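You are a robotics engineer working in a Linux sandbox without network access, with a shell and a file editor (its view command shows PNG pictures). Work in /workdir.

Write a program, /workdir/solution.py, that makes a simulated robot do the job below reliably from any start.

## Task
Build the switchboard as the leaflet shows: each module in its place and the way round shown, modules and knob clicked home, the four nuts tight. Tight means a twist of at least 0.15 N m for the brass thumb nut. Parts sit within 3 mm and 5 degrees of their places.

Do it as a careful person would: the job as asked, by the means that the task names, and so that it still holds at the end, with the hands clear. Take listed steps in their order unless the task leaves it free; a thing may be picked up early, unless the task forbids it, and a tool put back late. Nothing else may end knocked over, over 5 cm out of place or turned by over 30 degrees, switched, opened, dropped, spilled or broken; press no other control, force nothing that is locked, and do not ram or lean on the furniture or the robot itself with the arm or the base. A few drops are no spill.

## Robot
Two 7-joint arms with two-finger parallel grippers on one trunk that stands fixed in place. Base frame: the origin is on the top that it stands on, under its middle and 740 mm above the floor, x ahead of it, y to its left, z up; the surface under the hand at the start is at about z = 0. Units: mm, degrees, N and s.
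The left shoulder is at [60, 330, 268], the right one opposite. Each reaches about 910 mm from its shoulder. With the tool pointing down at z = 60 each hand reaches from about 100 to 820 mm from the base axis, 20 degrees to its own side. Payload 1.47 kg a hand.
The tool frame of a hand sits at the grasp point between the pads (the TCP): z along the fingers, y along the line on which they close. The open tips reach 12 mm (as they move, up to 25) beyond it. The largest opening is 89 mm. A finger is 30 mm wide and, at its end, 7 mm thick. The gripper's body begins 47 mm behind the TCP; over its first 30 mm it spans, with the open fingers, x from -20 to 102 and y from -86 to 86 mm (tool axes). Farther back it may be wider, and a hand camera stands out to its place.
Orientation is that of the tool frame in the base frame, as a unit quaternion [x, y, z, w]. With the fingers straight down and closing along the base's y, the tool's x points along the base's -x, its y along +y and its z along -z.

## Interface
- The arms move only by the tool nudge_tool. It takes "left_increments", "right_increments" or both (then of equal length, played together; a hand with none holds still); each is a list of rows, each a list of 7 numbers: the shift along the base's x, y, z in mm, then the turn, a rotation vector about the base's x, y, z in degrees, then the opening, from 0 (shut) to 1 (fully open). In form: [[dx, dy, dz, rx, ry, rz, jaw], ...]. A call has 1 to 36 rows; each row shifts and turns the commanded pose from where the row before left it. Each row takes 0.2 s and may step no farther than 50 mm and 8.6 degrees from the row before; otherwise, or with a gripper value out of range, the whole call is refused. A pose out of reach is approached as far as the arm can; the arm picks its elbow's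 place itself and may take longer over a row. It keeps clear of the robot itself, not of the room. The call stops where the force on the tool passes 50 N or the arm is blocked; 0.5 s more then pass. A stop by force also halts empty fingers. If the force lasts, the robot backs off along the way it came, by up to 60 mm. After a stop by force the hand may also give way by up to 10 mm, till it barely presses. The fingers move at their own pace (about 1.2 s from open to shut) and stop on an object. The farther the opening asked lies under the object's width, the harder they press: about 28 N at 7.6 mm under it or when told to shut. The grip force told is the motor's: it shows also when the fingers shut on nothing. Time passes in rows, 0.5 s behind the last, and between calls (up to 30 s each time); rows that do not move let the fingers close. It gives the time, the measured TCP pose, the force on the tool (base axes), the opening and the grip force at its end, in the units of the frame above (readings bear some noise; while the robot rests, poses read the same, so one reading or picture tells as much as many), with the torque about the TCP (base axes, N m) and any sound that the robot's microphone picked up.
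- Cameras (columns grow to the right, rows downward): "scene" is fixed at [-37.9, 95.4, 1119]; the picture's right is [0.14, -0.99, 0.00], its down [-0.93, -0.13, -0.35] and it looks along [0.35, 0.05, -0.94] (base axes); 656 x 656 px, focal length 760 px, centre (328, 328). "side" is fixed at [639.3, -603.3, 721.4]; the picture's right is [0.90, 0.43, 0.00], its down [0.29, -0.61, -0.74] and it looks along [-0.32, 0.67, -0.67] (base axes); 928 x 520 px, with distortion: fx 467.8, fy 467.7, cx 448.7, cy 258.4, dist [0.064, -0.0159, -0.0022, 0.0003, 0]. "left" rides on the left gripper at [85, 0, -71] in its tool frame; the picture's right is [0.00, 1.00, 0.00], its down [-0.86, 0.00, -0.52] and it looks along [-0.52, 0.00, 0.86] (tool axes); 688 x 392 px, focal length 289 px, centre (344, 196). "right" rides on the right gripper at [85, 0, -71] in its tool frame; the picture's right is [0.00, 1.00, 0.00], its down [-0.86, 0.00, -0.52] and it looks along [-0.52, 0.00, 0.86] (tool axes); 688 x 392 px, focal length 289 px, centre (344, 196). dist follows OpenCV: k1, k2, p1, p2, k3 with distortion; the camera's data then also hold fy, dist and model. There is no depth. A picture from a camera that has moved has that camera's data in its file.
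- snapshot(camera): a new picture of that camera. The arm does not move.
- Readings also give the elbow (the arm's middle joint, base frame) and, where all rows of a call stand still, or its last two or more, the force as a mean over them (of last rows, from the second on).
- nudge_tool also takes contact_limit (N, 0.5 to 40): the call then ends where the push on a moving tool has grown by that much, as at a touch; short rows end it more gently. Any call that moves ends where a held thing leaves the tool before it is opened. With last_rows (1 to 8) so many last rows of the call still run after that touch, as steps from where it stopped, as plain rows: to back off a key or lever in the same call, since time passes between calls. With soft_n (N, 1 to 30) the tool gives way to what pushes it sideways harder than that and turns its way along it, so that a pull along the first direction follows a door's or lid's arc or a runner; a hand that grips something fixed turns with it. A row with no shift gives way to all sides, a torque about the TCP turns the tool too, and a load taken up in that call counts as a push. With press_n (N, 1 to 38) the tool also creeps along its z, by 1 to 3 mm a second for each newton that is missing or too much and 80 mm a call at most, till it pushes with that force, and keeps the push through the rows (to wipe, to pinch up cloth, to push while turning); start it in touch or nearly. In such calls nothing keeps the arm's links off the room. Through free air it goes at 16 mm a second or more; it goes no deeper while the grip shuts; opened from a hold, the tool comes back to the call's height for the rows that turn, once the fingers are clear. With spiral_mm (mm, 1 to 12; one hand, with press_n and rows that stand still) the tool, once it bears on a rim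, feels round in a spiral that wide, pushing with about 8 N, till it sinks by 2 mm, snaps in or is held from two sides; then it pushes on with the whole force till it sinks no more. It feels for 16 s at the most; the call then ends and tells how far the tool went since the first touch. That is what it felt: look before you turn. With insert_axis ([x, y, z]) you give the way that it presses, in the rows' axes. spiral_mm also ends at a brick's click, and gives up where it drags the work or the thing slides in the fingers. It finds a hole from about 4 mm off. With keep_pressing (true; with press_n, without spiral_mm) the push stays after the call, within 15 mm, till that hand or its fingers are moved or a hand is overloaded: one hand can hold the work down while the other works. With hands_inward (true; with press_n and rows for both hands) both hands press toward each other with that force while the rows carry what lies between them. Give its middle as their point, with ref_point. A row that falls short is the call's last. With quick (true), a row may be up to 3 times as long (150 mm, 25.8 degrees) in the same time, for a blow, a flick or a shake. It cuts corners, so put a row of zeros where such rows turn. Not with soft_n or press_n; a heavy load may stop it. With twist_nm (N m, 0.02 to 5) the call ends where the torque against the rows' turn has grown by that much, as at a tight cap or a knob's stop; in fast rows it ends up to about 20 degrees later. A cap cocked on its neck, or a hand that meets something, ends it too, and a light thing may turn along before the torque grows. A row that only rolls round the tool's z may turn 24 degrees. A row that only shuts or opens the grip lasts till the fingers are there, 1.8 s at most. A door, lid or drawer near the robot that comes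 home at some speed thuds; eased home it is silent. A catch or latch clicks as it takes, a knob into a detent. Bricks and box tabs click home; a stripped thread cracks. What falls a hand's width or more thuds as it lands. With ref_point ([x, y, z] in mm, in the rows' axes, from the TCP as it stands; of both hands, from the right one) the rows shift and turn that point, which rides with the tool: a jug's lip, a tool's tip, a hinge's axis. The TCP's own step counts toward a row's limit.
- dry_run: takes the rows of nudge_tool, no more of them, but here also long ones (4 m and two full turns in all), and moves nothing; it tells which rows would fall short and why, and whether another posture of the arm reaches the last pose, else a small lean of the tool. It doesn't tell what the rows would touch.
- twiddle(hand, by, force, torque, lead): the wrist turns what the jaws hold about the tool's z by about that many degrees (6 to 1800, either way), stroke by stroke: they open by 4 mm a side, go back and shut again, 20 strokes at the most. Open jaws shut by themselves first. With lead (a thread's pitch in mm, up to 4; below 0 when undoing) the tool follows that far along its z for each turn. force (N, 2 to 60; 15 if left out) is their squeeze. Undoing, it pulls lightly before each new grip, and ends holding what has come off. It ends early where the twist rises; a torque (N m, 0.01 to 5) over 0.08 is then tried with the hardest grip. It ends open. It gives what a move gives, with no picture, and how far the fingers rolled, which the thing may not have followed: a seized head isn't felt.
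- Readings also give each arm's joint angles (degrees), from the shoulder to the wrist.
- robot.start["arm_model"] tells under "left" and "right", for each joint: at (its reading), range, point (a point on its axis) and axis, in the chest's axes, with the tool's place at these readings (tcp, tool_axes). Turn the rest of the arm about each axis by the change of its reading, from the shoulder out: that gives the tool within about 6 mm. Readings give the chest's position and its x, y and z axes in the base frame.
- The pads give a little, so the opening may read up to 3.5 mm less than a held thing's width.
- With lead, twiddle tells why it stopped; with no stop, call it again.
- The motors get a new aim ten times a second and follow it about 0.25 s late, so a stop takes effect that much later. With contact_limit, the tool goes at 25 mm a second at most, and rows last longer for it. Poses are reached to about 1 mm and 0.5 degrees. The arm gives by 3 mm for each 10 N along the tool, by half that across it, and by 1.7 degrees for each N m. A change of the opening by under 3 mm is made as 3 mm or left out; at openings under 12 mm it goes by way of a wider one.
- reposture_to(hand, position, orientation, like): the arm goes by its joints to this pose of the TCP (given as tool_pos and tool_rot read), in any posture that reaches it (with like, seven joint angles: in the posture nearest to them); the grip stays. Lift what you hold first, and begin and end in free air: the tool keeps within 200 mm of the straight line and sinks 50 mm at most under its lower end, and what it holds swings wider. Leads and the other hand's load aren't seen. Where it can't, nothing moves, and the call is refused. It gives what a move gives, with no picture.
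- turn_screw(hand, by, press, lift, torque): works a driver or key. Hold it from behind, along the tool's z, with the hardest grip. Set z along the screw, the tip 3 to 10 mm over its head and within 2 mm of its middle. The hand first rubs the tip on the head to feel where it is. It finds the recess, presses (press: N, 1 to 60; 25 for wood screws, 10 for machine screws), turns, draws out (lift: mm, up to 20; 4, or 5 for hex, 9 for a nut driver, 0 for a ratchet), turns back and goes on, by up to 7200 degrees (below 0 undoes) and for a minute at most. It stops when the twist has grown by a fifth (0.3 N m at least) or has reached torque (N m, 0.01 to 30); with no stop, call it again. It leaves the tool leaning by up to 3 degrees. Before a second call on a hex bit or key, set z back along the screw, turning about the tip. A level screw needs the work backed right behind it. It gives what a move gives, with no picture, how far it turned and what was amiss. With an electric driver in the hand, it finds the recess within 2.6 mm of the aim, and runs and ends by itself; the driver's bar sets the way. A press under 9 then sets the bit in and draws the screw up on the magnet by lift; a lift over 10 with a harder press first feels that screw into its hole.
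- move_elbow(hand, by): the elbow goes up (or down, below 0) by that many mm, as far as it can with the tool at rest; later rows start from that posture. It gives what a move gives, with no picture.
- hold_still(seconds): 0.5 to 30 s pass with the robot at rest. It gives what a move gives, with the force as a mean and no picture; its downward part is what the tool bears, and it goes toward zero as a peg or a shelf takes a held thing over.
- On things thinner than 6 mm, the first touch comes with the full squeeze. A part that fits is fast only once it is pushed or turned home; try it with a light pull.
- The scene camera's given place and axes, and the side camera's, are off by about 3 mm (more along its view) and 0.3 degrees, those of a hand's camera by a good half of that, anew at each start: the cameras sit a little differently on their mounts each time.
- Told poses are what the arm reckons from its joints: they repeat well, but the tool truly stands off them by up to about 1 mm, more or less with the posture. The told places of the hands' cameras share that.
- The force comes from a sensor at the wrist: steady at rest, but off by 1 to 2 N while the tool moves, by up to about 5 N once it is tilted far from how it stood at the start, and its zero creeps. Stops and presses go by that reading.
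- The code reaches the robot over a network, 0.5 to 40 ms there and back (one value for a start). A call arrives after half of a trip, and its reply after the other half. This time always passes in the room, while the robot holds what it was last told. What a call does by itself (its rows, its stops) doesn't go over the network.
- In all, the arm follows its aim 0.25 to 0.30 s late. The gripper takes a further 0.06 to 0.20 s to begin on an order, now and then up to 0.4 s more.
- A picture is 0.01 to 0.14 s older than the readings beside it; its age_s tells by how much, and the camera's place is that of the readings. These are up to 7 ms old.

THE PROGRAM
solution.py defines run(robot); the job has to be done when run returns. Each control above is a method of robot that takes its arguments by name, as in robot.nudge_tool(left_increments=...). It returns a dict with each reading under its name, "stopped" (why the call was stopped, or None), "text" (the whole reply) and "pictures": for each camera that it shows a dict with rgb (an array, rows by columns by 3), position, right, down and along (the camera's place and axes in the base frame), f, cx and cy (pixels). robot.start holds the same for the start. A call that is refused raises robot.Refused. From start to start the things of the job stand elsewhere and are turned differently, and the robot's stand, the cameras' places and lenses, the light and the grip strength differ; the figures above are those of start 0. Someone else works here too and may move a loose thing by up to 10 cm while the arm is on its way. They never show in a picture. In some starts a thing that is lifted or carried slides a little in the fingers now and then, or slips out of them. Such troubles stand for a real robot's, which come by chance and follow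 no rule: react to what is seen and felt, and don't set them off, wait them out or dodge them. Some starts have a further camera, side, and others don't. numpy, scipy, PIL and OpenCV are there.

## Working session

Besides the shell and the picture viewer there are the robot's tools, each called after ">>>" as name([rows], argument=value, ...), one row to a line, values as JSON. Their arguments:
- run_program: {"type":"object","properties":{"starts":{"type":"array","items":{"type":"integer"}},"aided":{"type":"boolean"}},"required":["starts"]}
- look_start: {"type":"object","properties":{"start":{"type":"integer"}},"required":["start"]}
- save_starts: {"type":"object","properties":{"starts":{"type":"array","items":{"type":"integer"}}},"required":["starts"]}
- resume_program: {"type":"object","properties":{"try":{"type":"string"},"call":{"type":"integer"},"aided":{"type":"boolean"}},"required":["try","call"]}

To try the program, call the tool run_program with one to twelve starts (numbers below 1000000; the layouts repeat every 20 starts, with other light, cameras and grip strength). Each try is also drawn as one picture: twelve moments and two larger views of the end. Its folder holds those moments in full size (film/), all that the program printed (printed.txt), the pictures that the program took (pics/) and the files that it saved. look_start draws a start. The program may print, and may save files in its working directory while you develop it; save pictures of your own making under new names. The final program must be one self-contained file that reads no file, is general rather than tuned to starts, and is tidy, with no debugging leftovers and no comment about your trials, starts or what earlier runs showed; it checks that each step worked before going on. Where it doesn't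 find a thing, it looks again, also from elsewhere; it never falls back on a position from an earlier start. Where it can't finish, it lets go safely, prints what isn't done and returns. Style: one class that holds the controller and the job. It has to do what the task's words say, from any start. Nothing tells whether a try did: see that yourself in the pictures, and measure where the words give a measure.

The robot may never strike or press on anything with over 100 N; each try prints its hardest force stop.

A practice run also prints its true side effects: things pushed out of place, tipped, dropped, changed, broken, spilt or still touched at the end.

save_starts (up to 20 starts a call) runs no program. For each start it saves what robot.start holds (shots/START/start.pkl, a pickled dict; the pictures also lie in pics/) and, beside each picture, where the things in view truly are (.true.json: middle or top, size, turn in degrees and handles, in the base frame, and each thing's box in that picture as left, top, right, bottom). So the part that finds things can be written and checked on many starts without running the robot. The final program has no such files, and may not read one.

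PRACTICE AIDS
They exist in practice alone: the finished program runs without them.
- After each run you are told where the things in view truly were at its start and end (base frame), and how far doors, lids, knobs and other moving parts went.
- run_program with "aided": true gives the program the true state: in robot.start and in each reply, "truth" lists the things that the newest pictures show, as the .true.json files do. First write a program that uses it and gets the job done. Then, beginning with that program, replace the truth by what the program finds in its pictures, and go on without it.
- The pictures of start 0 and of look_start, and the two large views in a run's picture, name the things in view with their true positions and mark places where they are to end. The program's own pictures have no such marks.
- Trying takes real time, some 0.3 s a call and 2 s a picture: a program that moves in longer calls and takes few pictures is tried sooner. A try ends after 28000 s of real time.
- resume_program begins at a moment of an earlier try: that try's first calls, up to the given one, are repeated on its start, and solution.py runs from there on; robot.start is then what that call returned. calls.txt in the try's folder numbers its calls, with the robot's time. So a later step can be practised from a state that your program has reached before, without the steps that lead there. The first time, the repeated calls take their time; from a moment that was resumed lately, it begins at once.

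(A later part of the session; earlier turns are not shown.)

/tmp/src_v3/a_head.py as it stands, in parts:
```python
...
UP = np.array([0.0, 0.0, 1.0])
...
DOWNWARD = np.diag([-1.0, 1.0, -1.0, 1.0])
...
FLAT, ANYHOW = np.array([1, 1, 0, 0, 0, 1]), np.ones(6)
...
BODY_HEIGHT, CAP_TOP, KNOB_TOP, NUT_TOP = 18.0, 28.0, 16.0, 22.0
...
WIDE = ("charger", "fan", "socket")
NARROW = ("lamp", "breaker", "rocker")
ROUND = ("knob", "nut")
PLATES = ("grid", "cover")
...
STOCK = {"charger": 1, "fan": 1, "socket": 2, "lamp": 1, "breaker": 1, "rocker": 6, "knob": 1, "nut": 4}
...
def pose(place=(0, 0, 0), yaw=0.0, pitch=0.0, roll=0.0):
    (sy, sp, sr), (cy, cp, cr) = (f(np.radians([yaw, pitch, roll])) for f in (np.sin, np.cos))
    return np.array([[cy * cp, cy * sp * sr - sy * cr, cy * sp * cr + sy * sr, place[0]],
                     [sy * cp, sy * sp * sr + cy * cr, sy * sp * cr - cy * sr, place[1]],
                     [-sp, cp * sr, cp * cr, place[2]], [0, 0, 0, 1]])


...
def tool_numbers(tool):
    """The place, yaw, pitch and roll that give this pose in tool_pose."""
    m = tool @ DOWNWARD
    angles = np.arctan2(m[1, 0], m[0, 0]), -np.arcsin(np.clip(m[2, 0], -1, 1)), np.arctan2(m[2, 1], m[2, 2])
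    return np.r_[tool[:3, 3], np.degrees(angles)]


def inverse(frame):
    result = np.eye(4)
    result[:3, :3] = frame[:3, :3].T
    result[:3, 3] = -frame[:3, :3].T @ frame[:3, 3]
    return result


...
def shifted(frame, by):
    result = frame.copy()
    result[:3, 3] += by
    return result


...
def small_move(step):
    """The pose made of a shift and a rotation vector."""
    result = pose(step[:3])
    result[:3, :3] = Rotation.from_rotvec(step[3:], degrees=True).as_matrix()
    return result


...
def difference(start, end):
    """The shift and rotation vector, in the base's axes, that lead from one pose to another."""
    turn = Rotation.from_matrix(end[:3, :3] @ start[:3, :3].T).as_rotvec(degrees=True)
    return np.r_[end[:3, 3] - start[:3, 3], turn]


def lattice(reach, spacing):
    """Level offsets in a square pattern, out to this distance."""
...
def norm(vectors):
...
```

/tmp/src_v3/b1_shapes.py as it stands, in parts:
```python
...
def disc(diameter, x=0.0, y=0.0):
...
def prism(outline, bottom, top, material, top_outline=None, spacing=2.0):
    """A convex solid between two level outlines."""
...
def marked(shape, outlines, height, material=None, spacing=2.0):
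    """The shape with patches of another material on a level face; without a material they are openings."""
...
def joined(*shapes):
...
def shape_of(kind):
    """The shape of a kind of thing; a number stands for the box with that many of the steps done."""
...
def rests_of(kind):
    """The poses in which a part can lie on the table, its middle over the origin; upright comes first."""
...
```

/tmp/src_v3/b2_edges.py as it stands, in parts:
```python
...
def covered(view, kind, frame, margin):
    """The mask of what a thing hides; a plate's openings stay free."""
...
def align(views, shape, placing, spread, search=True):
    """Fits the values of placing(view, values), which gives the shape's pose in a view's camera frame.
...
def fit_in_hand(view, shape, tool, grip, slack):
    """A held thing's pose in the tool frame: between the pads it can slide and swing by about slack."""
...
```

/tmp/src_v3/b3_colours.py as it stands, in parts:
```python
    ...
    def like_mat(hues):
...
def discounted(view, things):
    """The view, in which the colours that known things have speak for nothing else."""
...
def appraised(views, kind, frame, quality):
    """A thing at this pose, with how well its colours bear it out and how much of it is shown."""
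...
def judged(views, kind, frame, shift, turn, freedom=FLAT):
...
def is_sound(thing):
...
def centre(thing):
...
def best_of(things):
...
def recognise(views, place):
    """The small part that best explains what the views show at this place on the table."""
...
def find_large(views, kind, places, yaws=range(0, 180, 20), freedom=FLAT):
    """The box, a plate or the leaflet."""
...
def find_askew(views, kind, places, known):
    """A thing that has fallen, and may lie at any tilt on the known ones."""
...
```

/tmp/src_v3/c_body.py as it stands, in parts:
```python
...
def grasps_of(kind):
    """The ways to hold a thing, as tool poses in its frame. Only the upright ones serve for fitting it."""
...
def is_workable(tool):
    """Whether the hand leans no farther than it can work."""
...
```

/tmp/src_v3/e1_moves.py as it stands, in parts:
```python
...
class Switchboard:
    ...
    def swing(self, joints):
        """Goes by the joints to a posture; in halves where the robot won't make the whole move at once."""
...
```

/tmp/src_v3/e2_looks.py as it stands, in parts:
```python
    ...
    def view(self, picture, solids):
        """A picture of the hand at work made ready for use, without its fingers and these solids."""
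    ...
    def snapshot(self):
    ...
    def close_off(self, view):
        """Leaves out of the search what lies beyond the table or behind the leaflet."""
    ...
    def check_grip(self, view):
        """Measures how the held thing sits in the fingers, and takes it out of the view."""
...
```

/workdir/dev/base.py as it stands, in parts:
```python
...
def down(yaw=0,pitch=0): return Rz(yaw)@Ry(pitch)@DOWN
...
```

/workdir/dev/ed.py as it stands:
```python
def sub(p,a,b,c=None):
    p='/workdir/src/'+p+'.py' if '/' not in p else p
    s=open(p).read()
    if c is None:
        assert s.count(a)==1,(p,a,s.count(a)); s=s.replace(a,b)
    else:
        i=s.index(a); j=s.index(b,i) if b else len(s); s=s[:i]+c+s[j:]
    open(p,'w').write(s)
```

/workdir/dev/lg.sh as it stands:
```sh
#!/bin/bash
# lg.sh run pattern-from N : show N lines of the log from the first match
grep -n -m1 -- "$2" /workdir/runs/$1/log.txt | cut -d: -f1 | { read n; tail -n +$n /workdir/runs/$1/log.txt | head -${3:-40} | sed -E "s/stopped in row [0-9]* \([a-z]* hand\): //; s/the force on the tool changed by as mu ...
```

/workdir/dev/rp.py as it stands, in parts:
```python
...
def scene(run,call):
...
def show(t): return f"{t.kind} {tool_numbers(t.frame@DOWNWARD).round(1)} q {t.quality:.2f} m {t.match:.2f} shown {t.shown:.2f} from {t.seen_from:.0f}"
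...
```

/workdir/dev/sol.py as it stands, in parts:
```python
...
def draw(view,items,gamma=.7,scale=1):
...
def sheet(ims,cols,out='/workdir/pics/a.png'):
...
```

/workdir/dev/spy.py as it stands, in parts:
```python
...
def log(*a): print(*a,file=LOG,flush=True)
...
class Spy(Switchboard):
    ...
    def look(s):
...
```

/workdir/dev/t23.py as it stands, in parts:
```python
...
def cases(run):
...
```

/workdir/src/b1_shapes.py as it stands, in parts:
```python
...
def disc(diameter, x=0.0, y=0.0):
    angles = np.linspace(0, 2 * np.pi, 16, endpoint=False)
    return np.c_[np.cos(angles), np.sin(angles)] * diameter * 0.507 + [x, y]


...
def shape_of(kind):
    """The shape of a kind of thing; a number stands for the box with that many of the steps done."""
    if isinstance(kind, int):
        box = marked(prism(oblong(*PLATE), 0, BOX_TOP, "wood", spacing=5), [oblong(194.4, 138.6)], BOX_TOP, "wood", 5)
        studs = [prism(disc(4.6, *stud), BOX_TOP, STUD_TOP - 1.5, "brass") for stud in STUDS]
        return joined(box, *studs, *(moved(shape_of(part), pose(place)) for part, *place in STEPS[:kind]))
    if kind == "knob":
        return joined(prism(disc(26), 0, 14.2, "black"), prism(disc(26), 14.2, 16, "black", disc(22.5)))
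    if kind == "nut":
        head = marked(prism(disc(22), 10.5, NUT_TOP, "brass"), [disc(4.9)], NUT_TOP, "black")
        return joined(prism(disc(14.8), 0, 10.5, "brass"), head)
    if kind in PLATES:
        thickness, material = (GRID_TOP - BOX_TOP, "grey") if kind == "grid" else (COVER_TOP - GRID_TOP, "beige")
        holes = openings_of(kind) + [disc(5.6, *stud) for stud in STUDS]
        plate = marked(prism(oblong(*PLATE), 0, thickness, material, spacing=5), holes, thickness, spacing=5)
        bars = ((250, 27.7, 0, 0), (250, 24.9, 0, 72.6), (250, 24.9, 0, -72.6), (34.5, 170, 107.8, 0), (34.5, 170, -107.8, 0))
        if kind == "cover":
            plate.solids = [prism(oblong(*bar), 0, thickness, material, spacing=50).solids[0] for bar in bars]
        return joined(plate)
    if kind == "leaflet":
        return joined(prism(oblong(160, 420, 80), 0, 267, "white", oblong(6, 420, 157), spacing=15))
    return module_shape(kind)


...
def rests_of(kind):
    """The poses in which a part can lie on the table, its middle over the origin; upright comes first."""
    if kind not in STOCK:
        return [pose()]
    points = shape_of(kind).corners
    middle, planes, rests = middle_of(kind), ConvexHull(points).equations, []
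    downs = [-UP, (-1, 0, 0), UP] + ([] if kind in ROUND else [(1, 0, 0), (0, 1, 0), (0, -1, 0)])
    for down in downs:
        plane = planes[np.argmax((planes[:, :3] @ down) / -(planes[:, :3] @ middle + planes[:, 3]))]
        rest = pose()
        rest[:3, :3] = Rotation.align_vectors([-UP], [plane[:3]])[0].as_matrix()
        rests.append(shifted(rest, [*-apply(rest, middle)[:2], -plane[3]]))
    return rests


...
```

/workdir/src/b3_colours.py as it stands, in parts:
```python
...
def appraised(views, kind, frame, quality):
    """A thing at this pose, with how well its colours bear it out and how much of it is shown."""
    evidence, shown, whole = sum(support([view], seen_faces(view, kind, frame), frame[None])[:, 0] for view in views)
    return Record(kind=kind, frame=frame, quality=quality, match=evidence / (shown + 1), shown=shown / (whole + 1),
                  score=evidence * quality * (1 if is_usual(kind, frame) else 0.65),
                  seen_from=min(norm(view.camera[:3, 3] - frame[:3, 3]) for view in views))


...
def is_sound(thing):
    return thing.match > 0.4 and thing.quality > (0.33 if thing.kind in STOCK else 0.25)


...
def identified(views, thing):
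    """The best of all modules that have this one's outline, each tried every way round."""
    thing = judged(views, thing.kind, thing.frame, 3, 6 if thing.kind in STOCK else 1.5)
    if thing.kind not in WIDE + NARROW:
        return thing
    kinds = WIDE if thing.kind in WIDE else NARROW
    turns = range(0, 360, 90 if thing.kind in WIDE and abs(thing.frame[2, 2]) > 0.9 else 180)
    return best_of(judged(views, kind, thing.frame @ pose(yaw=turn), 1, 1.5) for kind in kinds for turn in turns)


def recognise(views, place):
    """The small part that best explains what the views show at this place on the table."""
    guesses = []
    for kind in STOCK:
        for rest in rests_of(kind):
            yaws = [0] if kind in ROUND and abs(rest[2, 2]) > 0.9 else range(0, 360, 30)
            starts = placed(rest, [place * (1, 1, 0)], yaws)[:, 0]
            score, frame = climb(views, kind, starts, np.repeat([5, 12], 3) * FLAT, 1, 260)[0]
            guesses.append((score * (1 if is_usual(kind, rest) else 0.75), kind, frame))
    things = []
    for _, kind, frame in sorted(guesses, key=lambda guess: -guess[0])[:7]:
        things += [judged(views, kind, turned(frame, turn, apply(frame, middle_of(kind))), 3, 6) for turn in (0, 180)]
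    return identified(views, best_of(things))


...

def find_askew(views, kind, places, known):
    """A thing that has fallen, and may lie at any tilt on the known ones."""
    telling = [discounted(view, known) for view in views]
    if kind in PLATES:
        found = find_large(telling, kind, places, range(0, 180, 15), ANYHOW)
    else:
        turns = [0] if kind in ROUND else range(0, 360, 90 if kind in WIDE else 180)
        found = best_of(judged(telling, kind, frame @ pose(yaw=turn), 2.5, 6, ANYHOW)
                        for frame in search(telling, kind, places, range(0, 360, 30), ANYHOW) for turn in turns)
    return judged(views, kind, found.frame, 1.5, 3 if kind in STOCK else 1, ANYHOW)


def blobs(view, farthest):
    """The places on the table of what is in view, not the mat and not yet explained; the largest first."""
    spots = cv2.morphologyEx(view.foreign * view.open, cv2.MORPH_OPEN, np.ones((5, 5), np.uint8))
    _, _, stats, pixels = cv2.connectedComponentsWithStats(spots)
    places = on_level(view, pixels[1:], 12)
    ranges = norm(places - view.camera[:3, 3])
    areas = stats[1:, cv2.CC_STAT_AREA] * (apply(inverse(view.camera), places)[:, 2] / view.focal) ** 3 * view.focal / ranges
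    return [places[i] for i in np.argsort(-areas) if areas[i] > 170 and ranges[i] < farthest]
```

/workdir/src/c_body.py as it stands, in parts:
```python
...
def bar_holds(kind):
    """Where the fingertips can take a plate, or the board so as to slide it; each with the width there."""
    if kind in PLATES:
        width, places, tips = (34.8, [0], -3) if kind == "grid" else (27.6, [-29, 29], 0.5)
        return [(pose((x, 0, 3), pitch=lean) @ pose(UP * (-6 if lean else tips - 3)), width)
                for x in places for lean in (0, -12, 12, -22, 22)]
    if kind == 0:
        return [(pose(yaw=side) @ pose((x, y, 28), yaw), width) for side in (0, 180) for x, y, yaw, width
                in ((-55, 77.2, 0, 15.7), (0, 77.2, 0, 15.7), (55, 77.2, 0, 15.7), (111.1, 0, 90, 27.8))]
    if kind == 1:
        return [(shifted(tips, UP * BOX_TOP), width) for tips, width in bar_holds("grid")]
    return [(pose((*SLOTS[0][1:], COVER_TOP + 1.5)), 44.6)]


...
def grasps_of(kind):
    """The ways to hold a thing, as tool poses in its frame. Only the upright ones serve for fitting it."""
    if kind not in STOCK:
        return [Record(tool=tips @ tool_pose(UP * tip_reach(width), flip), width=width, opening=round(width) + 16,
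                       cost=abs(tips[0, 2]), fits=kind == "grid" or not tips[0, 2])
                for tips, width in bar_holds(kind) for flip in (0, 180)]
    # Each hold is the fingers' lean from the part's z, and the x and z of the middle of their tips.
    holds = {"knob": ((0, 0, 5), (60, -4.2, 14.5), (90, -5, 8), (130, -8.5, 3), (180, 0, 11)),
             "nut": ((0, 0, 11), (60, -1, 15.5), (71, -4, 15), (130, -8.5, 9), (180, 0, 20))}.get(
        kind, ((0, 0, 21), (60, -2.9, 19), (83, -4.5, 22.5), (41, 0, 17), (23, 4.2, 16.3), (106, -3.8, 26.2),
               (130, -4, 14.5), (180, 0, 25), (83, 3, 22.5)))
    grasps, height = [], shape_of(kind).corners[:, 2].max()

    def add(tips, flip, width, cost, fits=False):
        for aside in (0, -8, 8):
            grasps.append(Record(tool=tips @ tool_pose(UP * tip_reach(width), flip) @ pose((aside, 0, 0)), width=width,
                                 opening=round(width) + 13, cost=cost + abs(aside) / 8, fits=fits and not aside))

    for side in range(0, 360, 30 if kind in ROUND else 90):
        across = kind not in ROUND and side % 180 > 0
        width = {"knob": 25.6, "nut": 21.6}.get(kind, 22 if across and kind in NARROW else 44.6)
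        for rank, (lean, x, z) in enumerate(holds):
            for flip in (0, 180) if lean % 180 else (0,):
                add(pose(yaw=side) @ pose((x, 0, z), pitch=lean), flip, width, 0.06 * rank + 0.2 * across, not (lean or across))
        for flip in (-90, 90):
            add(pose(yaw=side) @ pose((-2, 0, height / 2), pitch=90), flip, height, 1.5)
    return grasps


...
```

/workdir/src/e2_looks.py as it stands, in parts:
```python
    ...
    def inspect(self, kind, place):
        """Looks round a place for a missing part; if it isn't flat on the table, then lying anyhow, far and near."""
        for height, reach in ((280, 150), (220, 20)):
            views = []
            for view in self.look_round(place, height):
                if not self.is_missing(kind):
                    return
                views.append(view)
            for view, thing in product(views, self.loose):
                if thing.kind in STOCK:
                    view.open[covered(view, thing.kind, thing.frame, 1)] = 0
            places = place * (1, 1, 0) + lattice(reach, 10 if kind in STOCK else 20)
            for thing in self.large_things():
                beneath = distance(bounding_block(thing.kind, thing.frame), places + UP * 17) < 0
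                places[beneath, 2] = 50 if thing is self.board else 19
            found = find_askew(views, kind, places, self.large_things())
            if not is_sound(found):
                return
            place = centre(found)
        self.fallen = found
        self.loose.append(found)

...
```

View /workdir/pics/a.png

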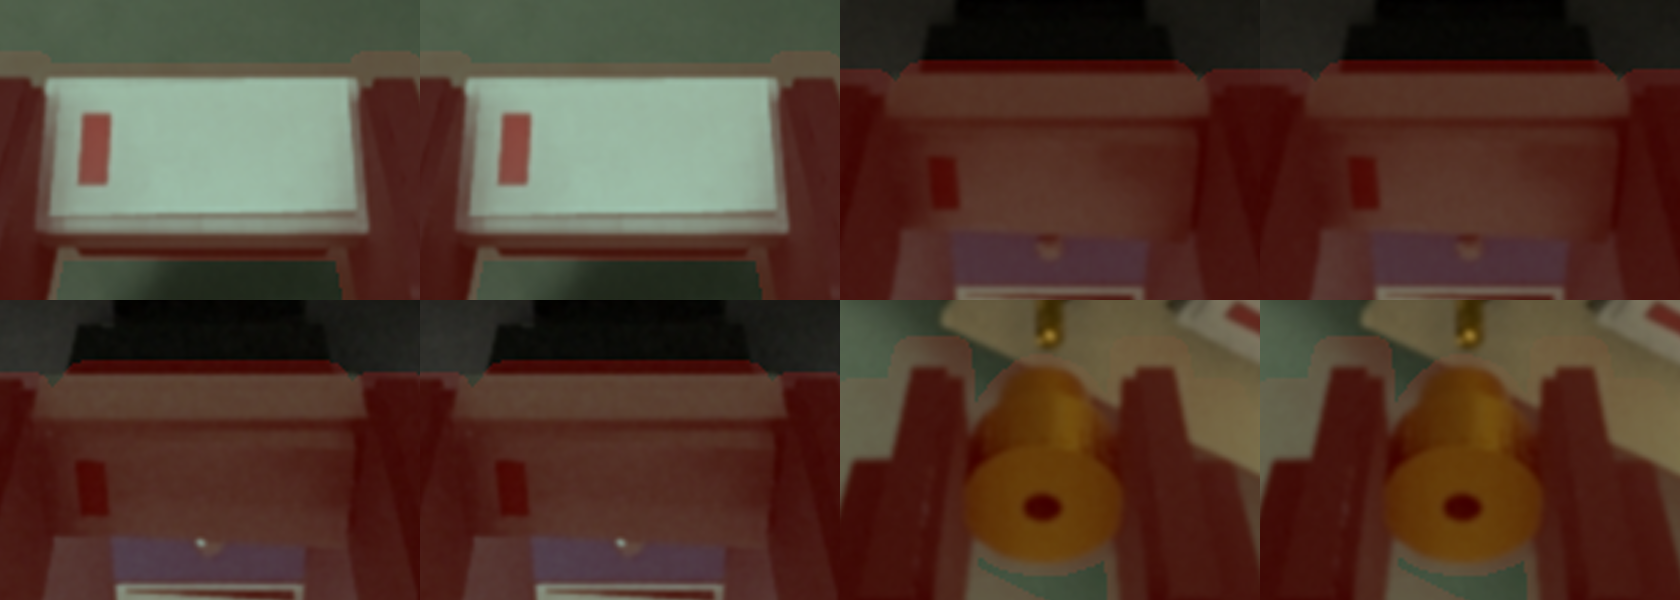

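```bash
cd /workdir/dev; cat > t24.py <<'E'
from t23 import *
def one2(c):
    run,call,g,e=c; s,pic=scene(run,call); v=s.snapshot()
    if not s.held: return None
    T=s.tool(); nom=s.held.grip
    try: s.check_grip(v); ok=1
    except RuntimeError: ok=0
    d=difference(nom,s.held.grip)
    return run,call,s.held.kind,s.held.grasp.fits,g,e,d,None if e is None else e+T[:3,:3]@(d[:3]-g[:3]),ok
if __name__=='__main__':
    C=[c for n in sys.argv[1:] for c in cases(n)]
    R=[r for r in Pool(2).imap(one2,C) if r]
    E=np.array([[r[5],r[7]] for r in R if r[5] is not None and r[3] and r[8] and r[2]!='nut'])
    print(len(E),'median abs old/new',np.median(abs(E),0),'90%',np.percentile(abs(E),90,axis=0))
    for run,call,k,f,g,e,d,en,ok in R:
        if not ok and k!='cover' or f and (norm(d[:2]-g[:2])>1.5 or (en is not None and norm(en)>3.5)): print(run[9:],call,k,ok,'old',g[[0,1,2,4]],e,'new',d[[0,1,2,4,5]].round(1),en if en is None else en.round(1))
E
python3 - <<'E'
from ed import sub
sub('b2_edges','def fit_in_hand','def fit_mount','''def fit_in_hand(view, shape, tool, grip, slack):
    """A held thing's pose in the tool frame; slack is how far it can slide across and along the fingers, and swing."""
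    def slipped(values):
        return pose(UP * 18) @ small_move(values) @ shifted(grip, UP * -18)

    values, quality = align([view], shape, lambda view, v: inverse(view.camera) @ tool @ slipped(v),
                            (slack[0], 0.8, slack[1], 0.6, slack[2], 0.6))
    return slipped(values), quality


''')
sub('e2_looks','    def check_grip','    def look(','''    def check_grip(self, view):
        """Measures how the held thing sits in the fingers, and takes it out of the view.

        Most likely it is as deep in them as it was taken; else it has slid down. A fan may be a quarter turn off.
        """
        held, tool, fits = self.held, self.tool(), []
        starts = [(x, z, (2.5, 2, 3) if z else (2, 0.4, 0.6)) for x in (-5, 0, 5) for z in (0, 4, 9)] + [(0, 4, (14, 14, 21))]
        for (x, z, slack), turn in product(starts, (0, 90) if held.kind == "fan" else (0,)):
            grip, quality = fit_in_hand(view, shape_of(held.kind), tool, shifted(held.grip @ pose(yaw=turn), (x, 0, z)), slack)
            worth = quality + appraised([view], held.kind, tool @ grip, quality).match / 2
            fits.append((worth + 0.15 * (not z) - turn / 1200 + 0.02 * min(0, grip[2, 3] - held.grip[2, 3]), worth, grip))
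        _, worth, grip = max(fits, key=lambda fit: fit[0])
        if worth < 0.52:
            raise RuntimeError(f"the {held.kind} doesn't sit in the fingers as it should")
        held.grip = grip
        hidden = covered(view, held.kind, tool @ grip, 3)
        view.usable[hidden] = view.open[hidden] = 0

''')
sub('b3_colours','''    mat = like_mat(features[..., :2] + features[..., 2:].clip(-0.8, 0) * np.float32([0.09, 0.04])) * (1 - dark)
''','''    glare = ((view.rgb[..., 0] - 228) / 18).clip(0, 1)
    mat = like_mat(features[..., :2] + features[..., 2:].clip(-0.8, 0) * np.float32([0.09, 0.04])) * (1 - dark) * (1 - glare)
''')
sub('b3_colours','''        layer[:] = (1 - mat)''','''        if material in ("white", "beige", "brass"):
            alike = np.maximum(alike, 0.8 * glare * (view.rgb[..., 1] > 200))
        layer[:] = (1 - mat)''')
sub('b3_colours','''match=evidence / (shown + 1), shown=shown / (whole + 1),
''','''match=evidence / (shown + 1), shown=shown / (whole + 1), pixels=shown,
''')
E
OMP_NUM_THREADS=1 python3 t24.py 023_start{0,1,3,4,7,9,11,13} | cut -c1-170;  python3 t21.py 1:157:nut 1:193:nut 9:616:cover 9:717:nut 9:750:nut | grep "^      "
```

```text
152 median abs old/new [[0.7  0.9  0.5 ]
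 [0.77 0.98 0.41]] 90% [[1.4  1.7  1.1 ]
 [1.4  1.74 0.97]]
0 459 rocker 1 old [-1.3  0.2 -8.1 -6.6] [ 0.6  0.1 12.5] new [ 2.9  0.9  0.2 -0.5 -0.1] [2.9 3.7 4.2]
1 327 nut 0 old [ 1.3 -0.8  0.7  1.3] [0.8 0.4 0.1] new [0. 0. 0. 0. 0.] [-0.   1.8  0.7]
1 424 lamp 1 old [0.  0.7 4.5 0.2] [-0.4 -0.6 -0.9] new [ 2.6  0.9  0.4 -1.  -0. ] [1.8 0.9 3.2]
3 790 nut 0 old [ 0.  0. -0. -0.] [ 0.1  2.7 13.5] new [0. 0. 0. 0. 0.] [ 0.1  2.7 13.5]
7 46 knob 1 old [-3.2  1.3  2.5  0.2] [ 2.3  2.7 -2.5] new [-3.2  1.3  2.5  0.1  0. ] [ 2.3  2.7 -2.5]
9 634 nut 0 old [ 0.1 -0.3 -0.6  0.4] [-1.6 -1.   0.7] new [0. 0. 0. 0. 0.] [-1.3 -1.2  0.1]
11 240 socket 1 old [ 1.3 -0.5  0.   0.8] [0.4 3.2 0.1] new [ 1.6 -0.6 -0.3  0.7  0.1] [0.4 3.5 0.4]
11 488 rocker 1 old [-5.8 -0.1 -0.9 -3.9] [-1.8 -6.4  1.1] new [ 3.5 -0.2  0.4  0.3  0.1] [ 0.   2.7 -0.2]
      nut [578.3 494.5   0.   -7.8  -0.    0. ] q 0.81 m 0.90 shown 1.00 from 332
      nut [ 402.8  485.2    0.  -127.4   -0.     0. ] q 0.69 m 0.65 shown 1.00 from 281
      nut [ 443.9 -113.4    0.     1.3   -0.     0. ] q 0.66 m 0.68 shown 1.00 from 298
      cover [ 276.3 -288.2   14.    89.4   -0.     0. ] q 0.68 m 0.83 shown 0.82 from 212
      nut [400.4 180.    0.  161.7  -0.    0. ] q 0.72 m 0.83 shown 1.00 from 209
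      nut [450.8 153.2   0.   24.7  -0.    0. ] q 0.63 m 0.68 shown 1.00 from 192
      nut [ 418.  -354.2   -0.   -18.9   -0.     0. ] q 0.57 m 0.40 shown 1.00 from 287
```

```bash
cd /workdir; for s in 0 1 3; do grep -B3 "slipped out" runs/023_start$s/log.txt | sed -E "s/ F .* w / w /; s/stopped.*hand\)://; s/SETBACK RuntimeError//" | cut -c1-100 | grep -v "^--"; done; grep -n "311\.[0-9] 10[0-9]\.[0-9] 8" runs/023_start1/log.txt | head -2; grep -n "from 311\|from 31[0-9] 10" runs/023_start1/log.txt | head -3
```

```text
  #529 702s nudge l 437.6 651.5 29.4 -145.9 -23.8 0.1 w 44.9 g 26.7    
  #530 704s nudge l 437.6 651.2 110.2 -145.9 -23.7 -0.0 w 44.9 g 27.3    
  #531 706s repos l 421.8 650.2 95.8 -91.0 12.3 0.1 w 19.9 g 1.6   the held thing left the tool; the
('the rocker slipped out of the fingers')
  #792 1027s nudge r 412.1 81.1 36.4 178.4 -0.0 -0.1 w 22.1 g 27.7    
  #793 1029s nudge r 411.8 80.7 116.1 178.4 -0.1 0.0 w 22.1 g 28.1    
  #794 1030s repos r 204.3 148.8 115.4 -143.0 0.4 0.5 w 0.0 g 22.5   the held thing left the tool; t
('the nut slipped out of the fingers')
  #817 1068s nudge r 440.0 156.7 35.7 -10.6 -0.1 0.0 w 34.8 g 0.1 {'contact_limit': 6}   
  #818 1069s nudge r 439.9 155.6 35.7 -10.6 -0.1 0.0 w 22.1 g 27.2    
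  #819 1070s nudge r 439.3 156.3 115.6 -10.4 -0.1 0.0 w 0.0 g 19.7   the held thing left the tool; t
('the nut slipped out of the fingers')
  #68 117s nudge l 434.4 220.9 35.8 166.6 -0.0 0.0 w 22.0 g 27.8    
  #69 118s nudge l 433.8 220.4 116.2 166.6 0.0 0.1 w 22.0 g 28.2    
  #70 120s repos l 400.2 22.8 116.3 150.3 -0.3 -0.5 w 0.0 g 22.5   the held thing left the tool; the
('the nut slipped out of the fingers')
  #230 431s nudge l 501.5 21.2 44.6 -70.4 -0.1 -0.1 w 44.8 g 26.5    
  #231 432s nudge l 501.4 21.2 125.0 -70.3 -0.1 -0.1 w 44.8 g 27.2    
  #232 434s repos l 456.6 77.8 135.5 -99.1 -0.2 0.1 w 13.2 g 1.8   the held thing left the tool; the
('the fan slipped out of the fingers')
  #312 558s nudge l 315.0 750.4 44.5 133.9 0.1 0.2 w 44.8 g 27.1    
  #313 560s nudge l 314.4 749.4 125.0 133.8 0.1 -0.0 w 44.8 g 27.1    
  #314 562s repos l 436.0 488.7 144.1 166.4 0.3 0.2 w 8.0 g 1.3   the held thing left the tool; the 
('the socket slipped out of the fingers')
  #955 1508s nudge r 445.1 -111.5 36.1 -154.7 0.2 0.1 w 21.6 g 28.2    
  #956 1509s nudge r 444.6 -111.6 116.5 -154.6 0.1 0.0 w 21.6 g 28.2    
  #957 1511s repos r 241.3 157.8 116.9 -141.5 -0.0 0.5 w 0.0 g 23.3   the held thing left the tool; 
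('the nut slipped out of the fingers')
    grip 1.2 -0.8 1.3 0.2 0.9 -0.0 part z -16.7 -0.8 31.7 err -0.2 1.2 -0.8 yaw 0.2 tilt 0
  #345 455s nudge r 540.9 -439.1 110.8 -90.2 59.0 -0.2 w 44.7 g 27.7    
  #346 456s nudge r 540.7 -439.2 60.7 -90.5 59.2 -0.2 w 31.9 g 1.1   the held thing left the tool; t
('the rocker slipped out of the fingers')
  #771 980s nudge r 212.8 -416.5 34.1 84.3 -22.1 0.2 w 44.1 g 0.0 {'contact_limit': 6}   
  #772 981s nudge r 212.7 -416.5 34.2 84.4 -22.0 0.1 w 27.3 g 27.6    
  #773 982s nudge r 212.6 -416.3 113.8 84.4 -21.7 -0.1 w 0.0 g 15.6   the held thing left the tool; 
('the cover slipped out of the fingers')
1035:  #675 1030s nudge l 311.5 104.8 89.0 -141.2 -0.2 0.4 F 0.7 0.1 -0.8 T -0.04 0.14 0.00 w 0.0 g 22.9 {'contact_limit': 3} stopped in row 6 (left hand): the force on the tool changed by as much as was asked; the commanded pose now lies on the row's line, as far along as the tool got  
1036:  #676 1031s nudge l 311.5 105.4 88.9 -141.2 -0.3 0.4 F -0.3 -0.3 1.3 T -0.09 0.13 -0.02 w 0.0 g 22.7    
49:    nut at 433.9 220.5 0.0 12.4 -0.0 0.0 q 0.56 m 0.60 from 311 no truth
281:    1 at 353.2 185.0 0.0 -141.2 -0.0 0.0 q 0.62 m 0.94 from 311 err 1.2 0.0 -0.8 yaw 179.8 tilt 0
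1606:    16 at 354.3 186.1 0.0 -140.8 -0.0 0.0 q 0.62 m 0.86 from 311 err 2.3 0.1 -0.8 yaw -179.8 tilt 0
```

```bash
cd /workdir; python3 - <<'E'
import re,collections,numpy as np
D=collections.defaultdict(list)
for s in (0,1,3,4,7,9,11,13):
    L=open(f'runs/023_start{s}/log.txt').read().split('\n'); last=None
    for l in L:
        if l.endswith(' snapshot'): last=l.split()[0]
        m=re.match(r'    (\w+) at (.*) q (\S+) m (\S+) from (\d+) (.*)',l)
        if not m: continue
        k='board' if m[1].isdigit() else m[1]; D[k].append((float(m[3])+float(m[4])/2,s,last,m[3],m[4],m[5],m[2][:18]))
for k,v in D.items(): print(k,[' '.join(map(str,x[1:6])) for x in sorted(v)[:5]])
E
grep -n "nut at 3[01][0-9]\.[0-9] 1[01][0-9]" runs/023_start1/log.txt | head -3; grep -n "move .* from 3[012][0-9] \(9\|1[01]\)" runs/023_start1/log.txt | head
```

```text
leaflet ['0 #37 0.27 0.66 314', '4 #31 0.48 0.70 313', '1 #31 0.50 0.70 310', '11 #37 0.52 0.68 313', '13 #31 0.52 0.70 313']
board ['4 #168 0.32 0.41 200', '9 #671 0.35 0.51 285', '4 #31 0.29 0.68 356', '0 #37 0.34 0.66 343', '3 #31 0.38 0.66 374']
grid ['0 #37 0.36 0.83 333', '4 #31 0.37 0.88 338', '11 #37 0.43 0.89 348', '7 #37 0.45 0.89 350', '13 #31 0.47 0.88 367']
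cover ['13 #228 0.43 0.76 326', '11 #37 0.47 0.77 338', '9 #31 0.59 0.77 339', '4 #31 0.53 0.92 341', '13 #31 0.56 0.96 351']
socket ['11 #204 0.41 0.68 215', '1 #146 0.50 0.78 214', '11 #204 0.46 0.86 212', '1 #195 0.55 0.76 215', '1 #321 0.69 0.59 214']
rocker ['9 #623 0.34 0.52 213', '9 #619 0.37 0.51 272', '7 #434 0.39 0.48 353', '9 #619 0.35 0.57 280', '11 #508 0.36 0.56 214']
breaker ['4 #31 0.44 0.84 299', '4 #372 0.55 0.62 210', '13 #184 0.56 0.69 201', '13 #298 0.54 0.75 217', '13 #200 0.59 0.69 202']
knob ['4 #726 0.35 0.77 200', '0 #743 0.48 0.78 199', '9 #590 0.48 0.87 203', '1 #34 0.53 0.89 161', '13 #652 0.57 0.88 203']
nut ['11 #370 0.36 0.43 318', '0 #828 0.40 0.61 206', '0 #889 0.45 0.51 235', '0 #867 0.50 0.46 205', '7 #430 0.43 0.63 308']
fan ['7 #37 0.50 0.65 306', '11 #179 0.48 0.79 214', '3 #31 0.55 0.76 332', '1 #234 0.67 0.53 293', '3 #101 0.53 0.87 213']
charger ['13 #96 0.52 0.67 216', '4 #31 0.56 0.88 314', '4 #176 0.63 0.84 213', '0 #37 0.60 0.91 310', '1 #199 0.74 0.68 214']
lamp ['1 #225 0.55 0.85 218', '4 #290 0.63 0.73 189', '1 #245 0.53 0.93 160', '7 #127 0.58 0.86 199', '1 #243 0.56 0.92 160']
1618:  move left cost 3.04 put from 314 96 100 39 -26 18 to 480 62 28 -90 60 0
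```

```bash
cd /workdir/dev; python3 - <<'E'
from ed import sub
# shapes
sub('b1_shapes','angles = np.linspace(0, 2 * np.pi, 16, endpoint=False)','angles = np.radians(np.arange(0.5, 16) * 22.5)')
sub('b1_shapes','''        return joined(prism(disc(26), 0, 14.2, "black"), prism(disc(26), 14.2, 16, "black", disc(22.5)))
''','''        body = marked(prism(disc(26), 0, 14.2, "black"), [disc(6.2)], 0, "black")
        return joined(body, prism(disc(26), 14.2, KNOB_TOP, "black", disc(22.5)))
''')
sub('b1_shapes','''joined(prism(disc(14.8), 0, 10.5, "brass"), head)''','''joined(marked(prism(disc(14.8), 0, 10.5, "brass"), [disc(4.9)], 0, "black"), head)''')
sub('b1_shapes','''([] if kind in ROUND else [(1, 0, 0), (0, 1, 0), (0, -1, 0)])''','''{"knob": [], "nut": [(-1, 0, -0.5)]}.get(kind, [(1, 0, 0), (0, 1, 0), (0, -1, 0)])''')
# grasps
sub('c_body','''(90, -5, 8), (130, -8.5, 3), (180, 0, 11)),''','''(90, -4, 8), (120, -7, 1.5), (180, 0, 11)),''')
sub('c_body','''(71, -4, 15), (130, -8.5, 9), (180, 0, 20))}''','''(71, -4, 15), (90, -7, 16), (120, -7, 7.5), (180, 0, 20))}''')
sub('c_body','''        width, places, tips = (34.8, [0], -3) if kind == "grid" else (27.6, [-29, 29], 0.5)
''','''    if kind == 0:''','''        width, level = (34.8, [pose(UP * -3)]) if kind == "grid" else (27.6, [pose((x, 0, 0.5)) for x in (-29, 29)])
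        return [(tips, width) for tips in level + [pose(UP * 3, pitch=lean) @ pose(UP * -6) for lean in (-12, 12, -22, 22)]]
''')
# colours
sub('b3_colours','score=evidence * quality * (1','score=evidence * quality ** 2 * (1')
sub('b3_colours','''    return thing.match > 0.4 and thing.quality > (0.33 if thing.kind in STOCK else 0.25)
''','''    return min(thing.match, thing.quality) > 0.25 and thing.quality + thing.match / 2 > (0.66 if thing.kind in STOCK else 0.5)
''')
sub('b3_colours','''    thing = judged(views, thing.kind, thing.frame, 3, 6 if thing.kind in STOCK else 1.5)
    if thing.kind not in WIDE + NARROW:
''','''    if thing.kind not in STOCK:
        return judged(views, thing.kind, thing.frame, 3, 1.5)
    thing = best_of(judged(views, thing.kind, shifted(thing.frame, offset), 3, 6) for offset in lattice(4, 4))
    if thing.kind in ROUND:
''')
sub('b3_colours','''def recognise(views, place):
    """The small part that best explains what the views show at this place on the table."""
    guesses = []
    for kind in STOCK:
''','''def recognise(views, place, kinds=tuple(STOCK)):
    """The small part that best explains what the views show at this place on the table."""
    guesses = []
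    for kind in kinds:
''')
sub('b3_colours','''def find_askew''','def blobs','''def find_askew(views, kind, places, known):
    """A thing that has fallen, and may lie at any tilt on the known ones; None unless each view tells of it."""
    telling = [discounted(view, known) for view in views]
    if kind in PLATES:
        found = find_large(telling, kind, places, range(0, 180, 15), ANYHOW)
    else:
        turns = [0] if kind in ROUND else range(0, 360, 90 if kind in WIDE else 180)
        found = best_of(judged(telling, kind, frame @ pose(yaw=turn), 2.5, 6, ANYHOW)
                        for frame in search(telling, kind, places, range(0, 360, 30), ANYHOW) for turn in turns)
    found = judged(views, kind, found.frame, 1.5, 3 if kind in STOCK else 1, ANYHOW)
    singly = [appraised([view], kind, found.frame, found.quality) for view in telling]
    return found if is_sound(found) and all(seen.match > 0.1 or seen.shown < 0.4 for seen in singly) else None


''')
sub('e2_looks','''            if not is_sound(found):
                return
            place = centre(found)''','''            if not found:
                return
            place = centre(found)''')
E
python3 - <<'E'
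import os; os.chdir('/workdir/dev')
exec(open('sol.py').read())
for k in ROUND:
    for r in rests_of(k): print(k,tool_numbers(r@DOWNWARD).round(1), sorted({round(np.degrees(np.arccos(-g.tool[2,2]))) for g in grasps_of(k) if is_workable(r@g.tool)}))
for k in (*PLATES,1): print(k,len(grasps_of(k)),sum(g.fits for g in grasps_of(k)))
E
grep -n "snapshot" ../runs/023_start0/log.txt | awk '{print $2}' | tr '\n' ' ' | tail -c 300; dev=1; cd ..; dev/lg.sh 023_start0 '#819 ' 40 110 | grep -v "^  #.* [rl] "
```

```text
knob [ 0.  0.  0.  0. -0.  0.] [0, 60]
knob [  8.    0.   12.9   0.  -90.    0. ] [60, 90, 120]
knob [ -0.   0.  16. 180.   0. 180.] [120, 180]
nut [ 0.  0.  0.  0. -0.  0.] [0, 60]
nut [ 13.    0.   10.9   0.  -90.    0. ] [60, 71, 90, 120]
nut [ -0.   0.  22. 180.   0. 180.] [120, 180]
nut [ 12.3   0.    7.    0.  -71.2   0. ] [60, 71, 90, 120]
grid 10 10
cover 12 4
1 10 2
#445 #453 #459 #461 #486 #492 #526 #534 #537 #543 #551 #557 #599 #605 #613 #619 #667 #673 #681 #689 #697 #703 #743 #749 #771 #777 #789 #796 #798 #801 #807 #815 #821 #824 #826 #828 #835 #842 #849 #856 #858 #860 #867 #874 #881 #883 #885 #887 #889 #895 #903 #909 #917 #923 #931 #937 #945 #951 #959 #965 SETBACK RuntimeError('the nut slipped out of the fingers')
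STEP 15 nut after call 819 cpu 67
  #821 snapshot
    15 at 311.5 223.8 0 66.6 0 0 q 0.66 m 0.89 from 297 err 1.5 0.8 -0.8 yaw 179.6 tilt 0
    nut at 504 115.2 0 157.7 0 0 q 0.64 m 0.91 from 309 no truth
    nut at 451.4 -59.6 0 -32.9 0 0 q 0.71 m 0.79 from 362 no truth
    nut at 443.5 111.4 0 -19.1 0 0 q 0.57 m 0.81 from 291 no truth
  move right cost 1.11 fit from 443 111 36 -19 -0 0 to 205 150 87 -143 -0 0
  #824 snapshot
    nut at 503.4 114.6 0 158.6 0 0 q 0.60 m 0.60 from 235 no truth
    nut at 450.8 -58.9 0 -32.3 0 0 q 0.65 m 0.60 from 286 no truth
SETBACK RuntimeError("the nut wasn't seen where it lay")
STEP 15 nut after call 824 cpu 69
  #826 snapshot
    15 at 311.6 224 0 66.7 0 0 q 0.61 m 0.86 from 303 err 1.6 1 -0.8 yaw 179.7 tilt 0
    nut at 504.2 115.2 0 158.3 0 0 q 0.63 m 0.93 from 301 no truth
    nut at 442.5 112.8 0 -170.9 0 0 q 0.65 m 0.88 from 287 no truth
  move right cost 1.11 fit from 442 113 36 -171 -0 0 to 206 150 87 -143 -0 0
  #828 snapshot
    15 at 311 223.8 0 66.8 0 0 q 0.59 m 0.63 from 302 err 1 0.8 -0.8 yaw 179.8 tilt 0
    nut at 504 115.2 0 159.4 0 0 q 0.48 m 0.88 from 189 no truth
    nut at 450.9 -59.2 0 -32.2 0 0 q 0.66 m 0.61 from 275 no truth
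    nut at 443.8 111.3 0 -170.8 0 0 q 0.40 m 0.61 from 206 no truth
SETBACK RuntimeError("the fingers didn't close on the nut")
STEP 15 nut after call 833 cpu 70
  move right cost 1.11 fit from 444 111 36 -141 -0 0 to 205 149 87 -143 -0 0
  #835 snapshot
    15 at 310.9 223.6 0 66.9 0 0 q 0.56 m 0.65 from 279 err 0.9 0.6 -0.8 yaw 179.9 tilt 0
```

```bash
cd /workdir/dev; cat > t25.py <<'E'
from rp import *
ims=[]
for a in sys.argv[1:]:
    run,call=a.split(':'); s,pic=scene('023_start'+run,int(call)); v=s.snapshot()
    if s.held: s.check_grip(v)
    s.close_off(v); b=s.board; now=appraised([v],b.kind,b.frame,b.quality); print(a,show(now),round(now.pixels))
    for fr in (FLAT,ANYHOW):
        t=time.time(); f=find_large([v],b.kind,b.frame[:3,3]+lattice(120,30),freedom=fr); print('   ',show(f),round(time.time()-t,1))
    ims.append(draw(v,[(shape_of(b.kind),f.frame)]))
sheet(ims,2)
E
python3 t25.py 7:519 7:533 7:527 7:547; grep -n "^    [0-9]* at" ../runs/023_start7/log.txt | tail -3 | cut -c1-120
```

```text
7:519 10 [273.  125.8   0.   43.1  -0.    0. ] q 0.58 m -0.06 shown 0.18 from 199 72658
    10 [293.2  57.5   0.  -14.4  -0.    0. ] q 0.16 m 0.48 shown 0.10 from 221 0.9
    10 [287.8  54.1   9.1 166.    3.1   5.6] q 0.23 m 0.62 shown 0.07 from 213 1.2
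7:533 10 [273.  125.8   0.   43.1  -0.    0. ] q 0.58 m -0.05 shown 0.18 from 199 71997
    10 [293.4  56.8   0.  -13.9  -0.    0. ] q 0.16 m 0.49 shown 0.09 from 222 0.8
    10 [291.6  54.5   3.4 -14.4  -1.4  -3.5] q 0.19 m 0.47 shown 0.08 from 219 1.2
7:527 10 [273.  125.8   0.   43.1  -0.    0. ] q 0.58 m 0.00 shown 0.00 from 404 0
    10 [153.   65.8   0.    0.   -0.    0. ] q 0.00 m 0.00 shown 0.00 from 450 0.4
    10 [153.   65.8   0.    0.   -0.    0. ] q 0.00 m 0.00 shown 0.00 from 450 0.6
7:547 10 [273.  125.8   0.   43.1  -0.    0. ] q 0.58 m -0.06 shown 0.18 from 199 72350
    10 [293.7  56.9   0.  -14.1  -0.    0. ] q 0.15 m 0.49 shown 0.10 from 221 1.0
    10 [291.3  53.5   0.1 165.5  -0.6   4.4] q 0.20 m 0.67 shown 0.09 from 222 1.2
586:    9 at 274.2 123.2 0.0 43.2 -0.0 0.0 q 0.55 m 0.87 from 298 err 2.2 0.2 -0.8 yaw 0.2 tilt 0
597:    9 at 276.4 123.2 0.0 43.1 -0.0 0.0 q 0.52 m 0.84 from 304 err 4.4 0.2 -0.8 yaw 0.1 tilt 0
606:    9 at 273.0 125.8 0.0 43.1 -0.0 0.0 q 0.58 m 0.89 from 201 err 1.0 2.8 -0.8 yaw 0.1 tilt 0
```

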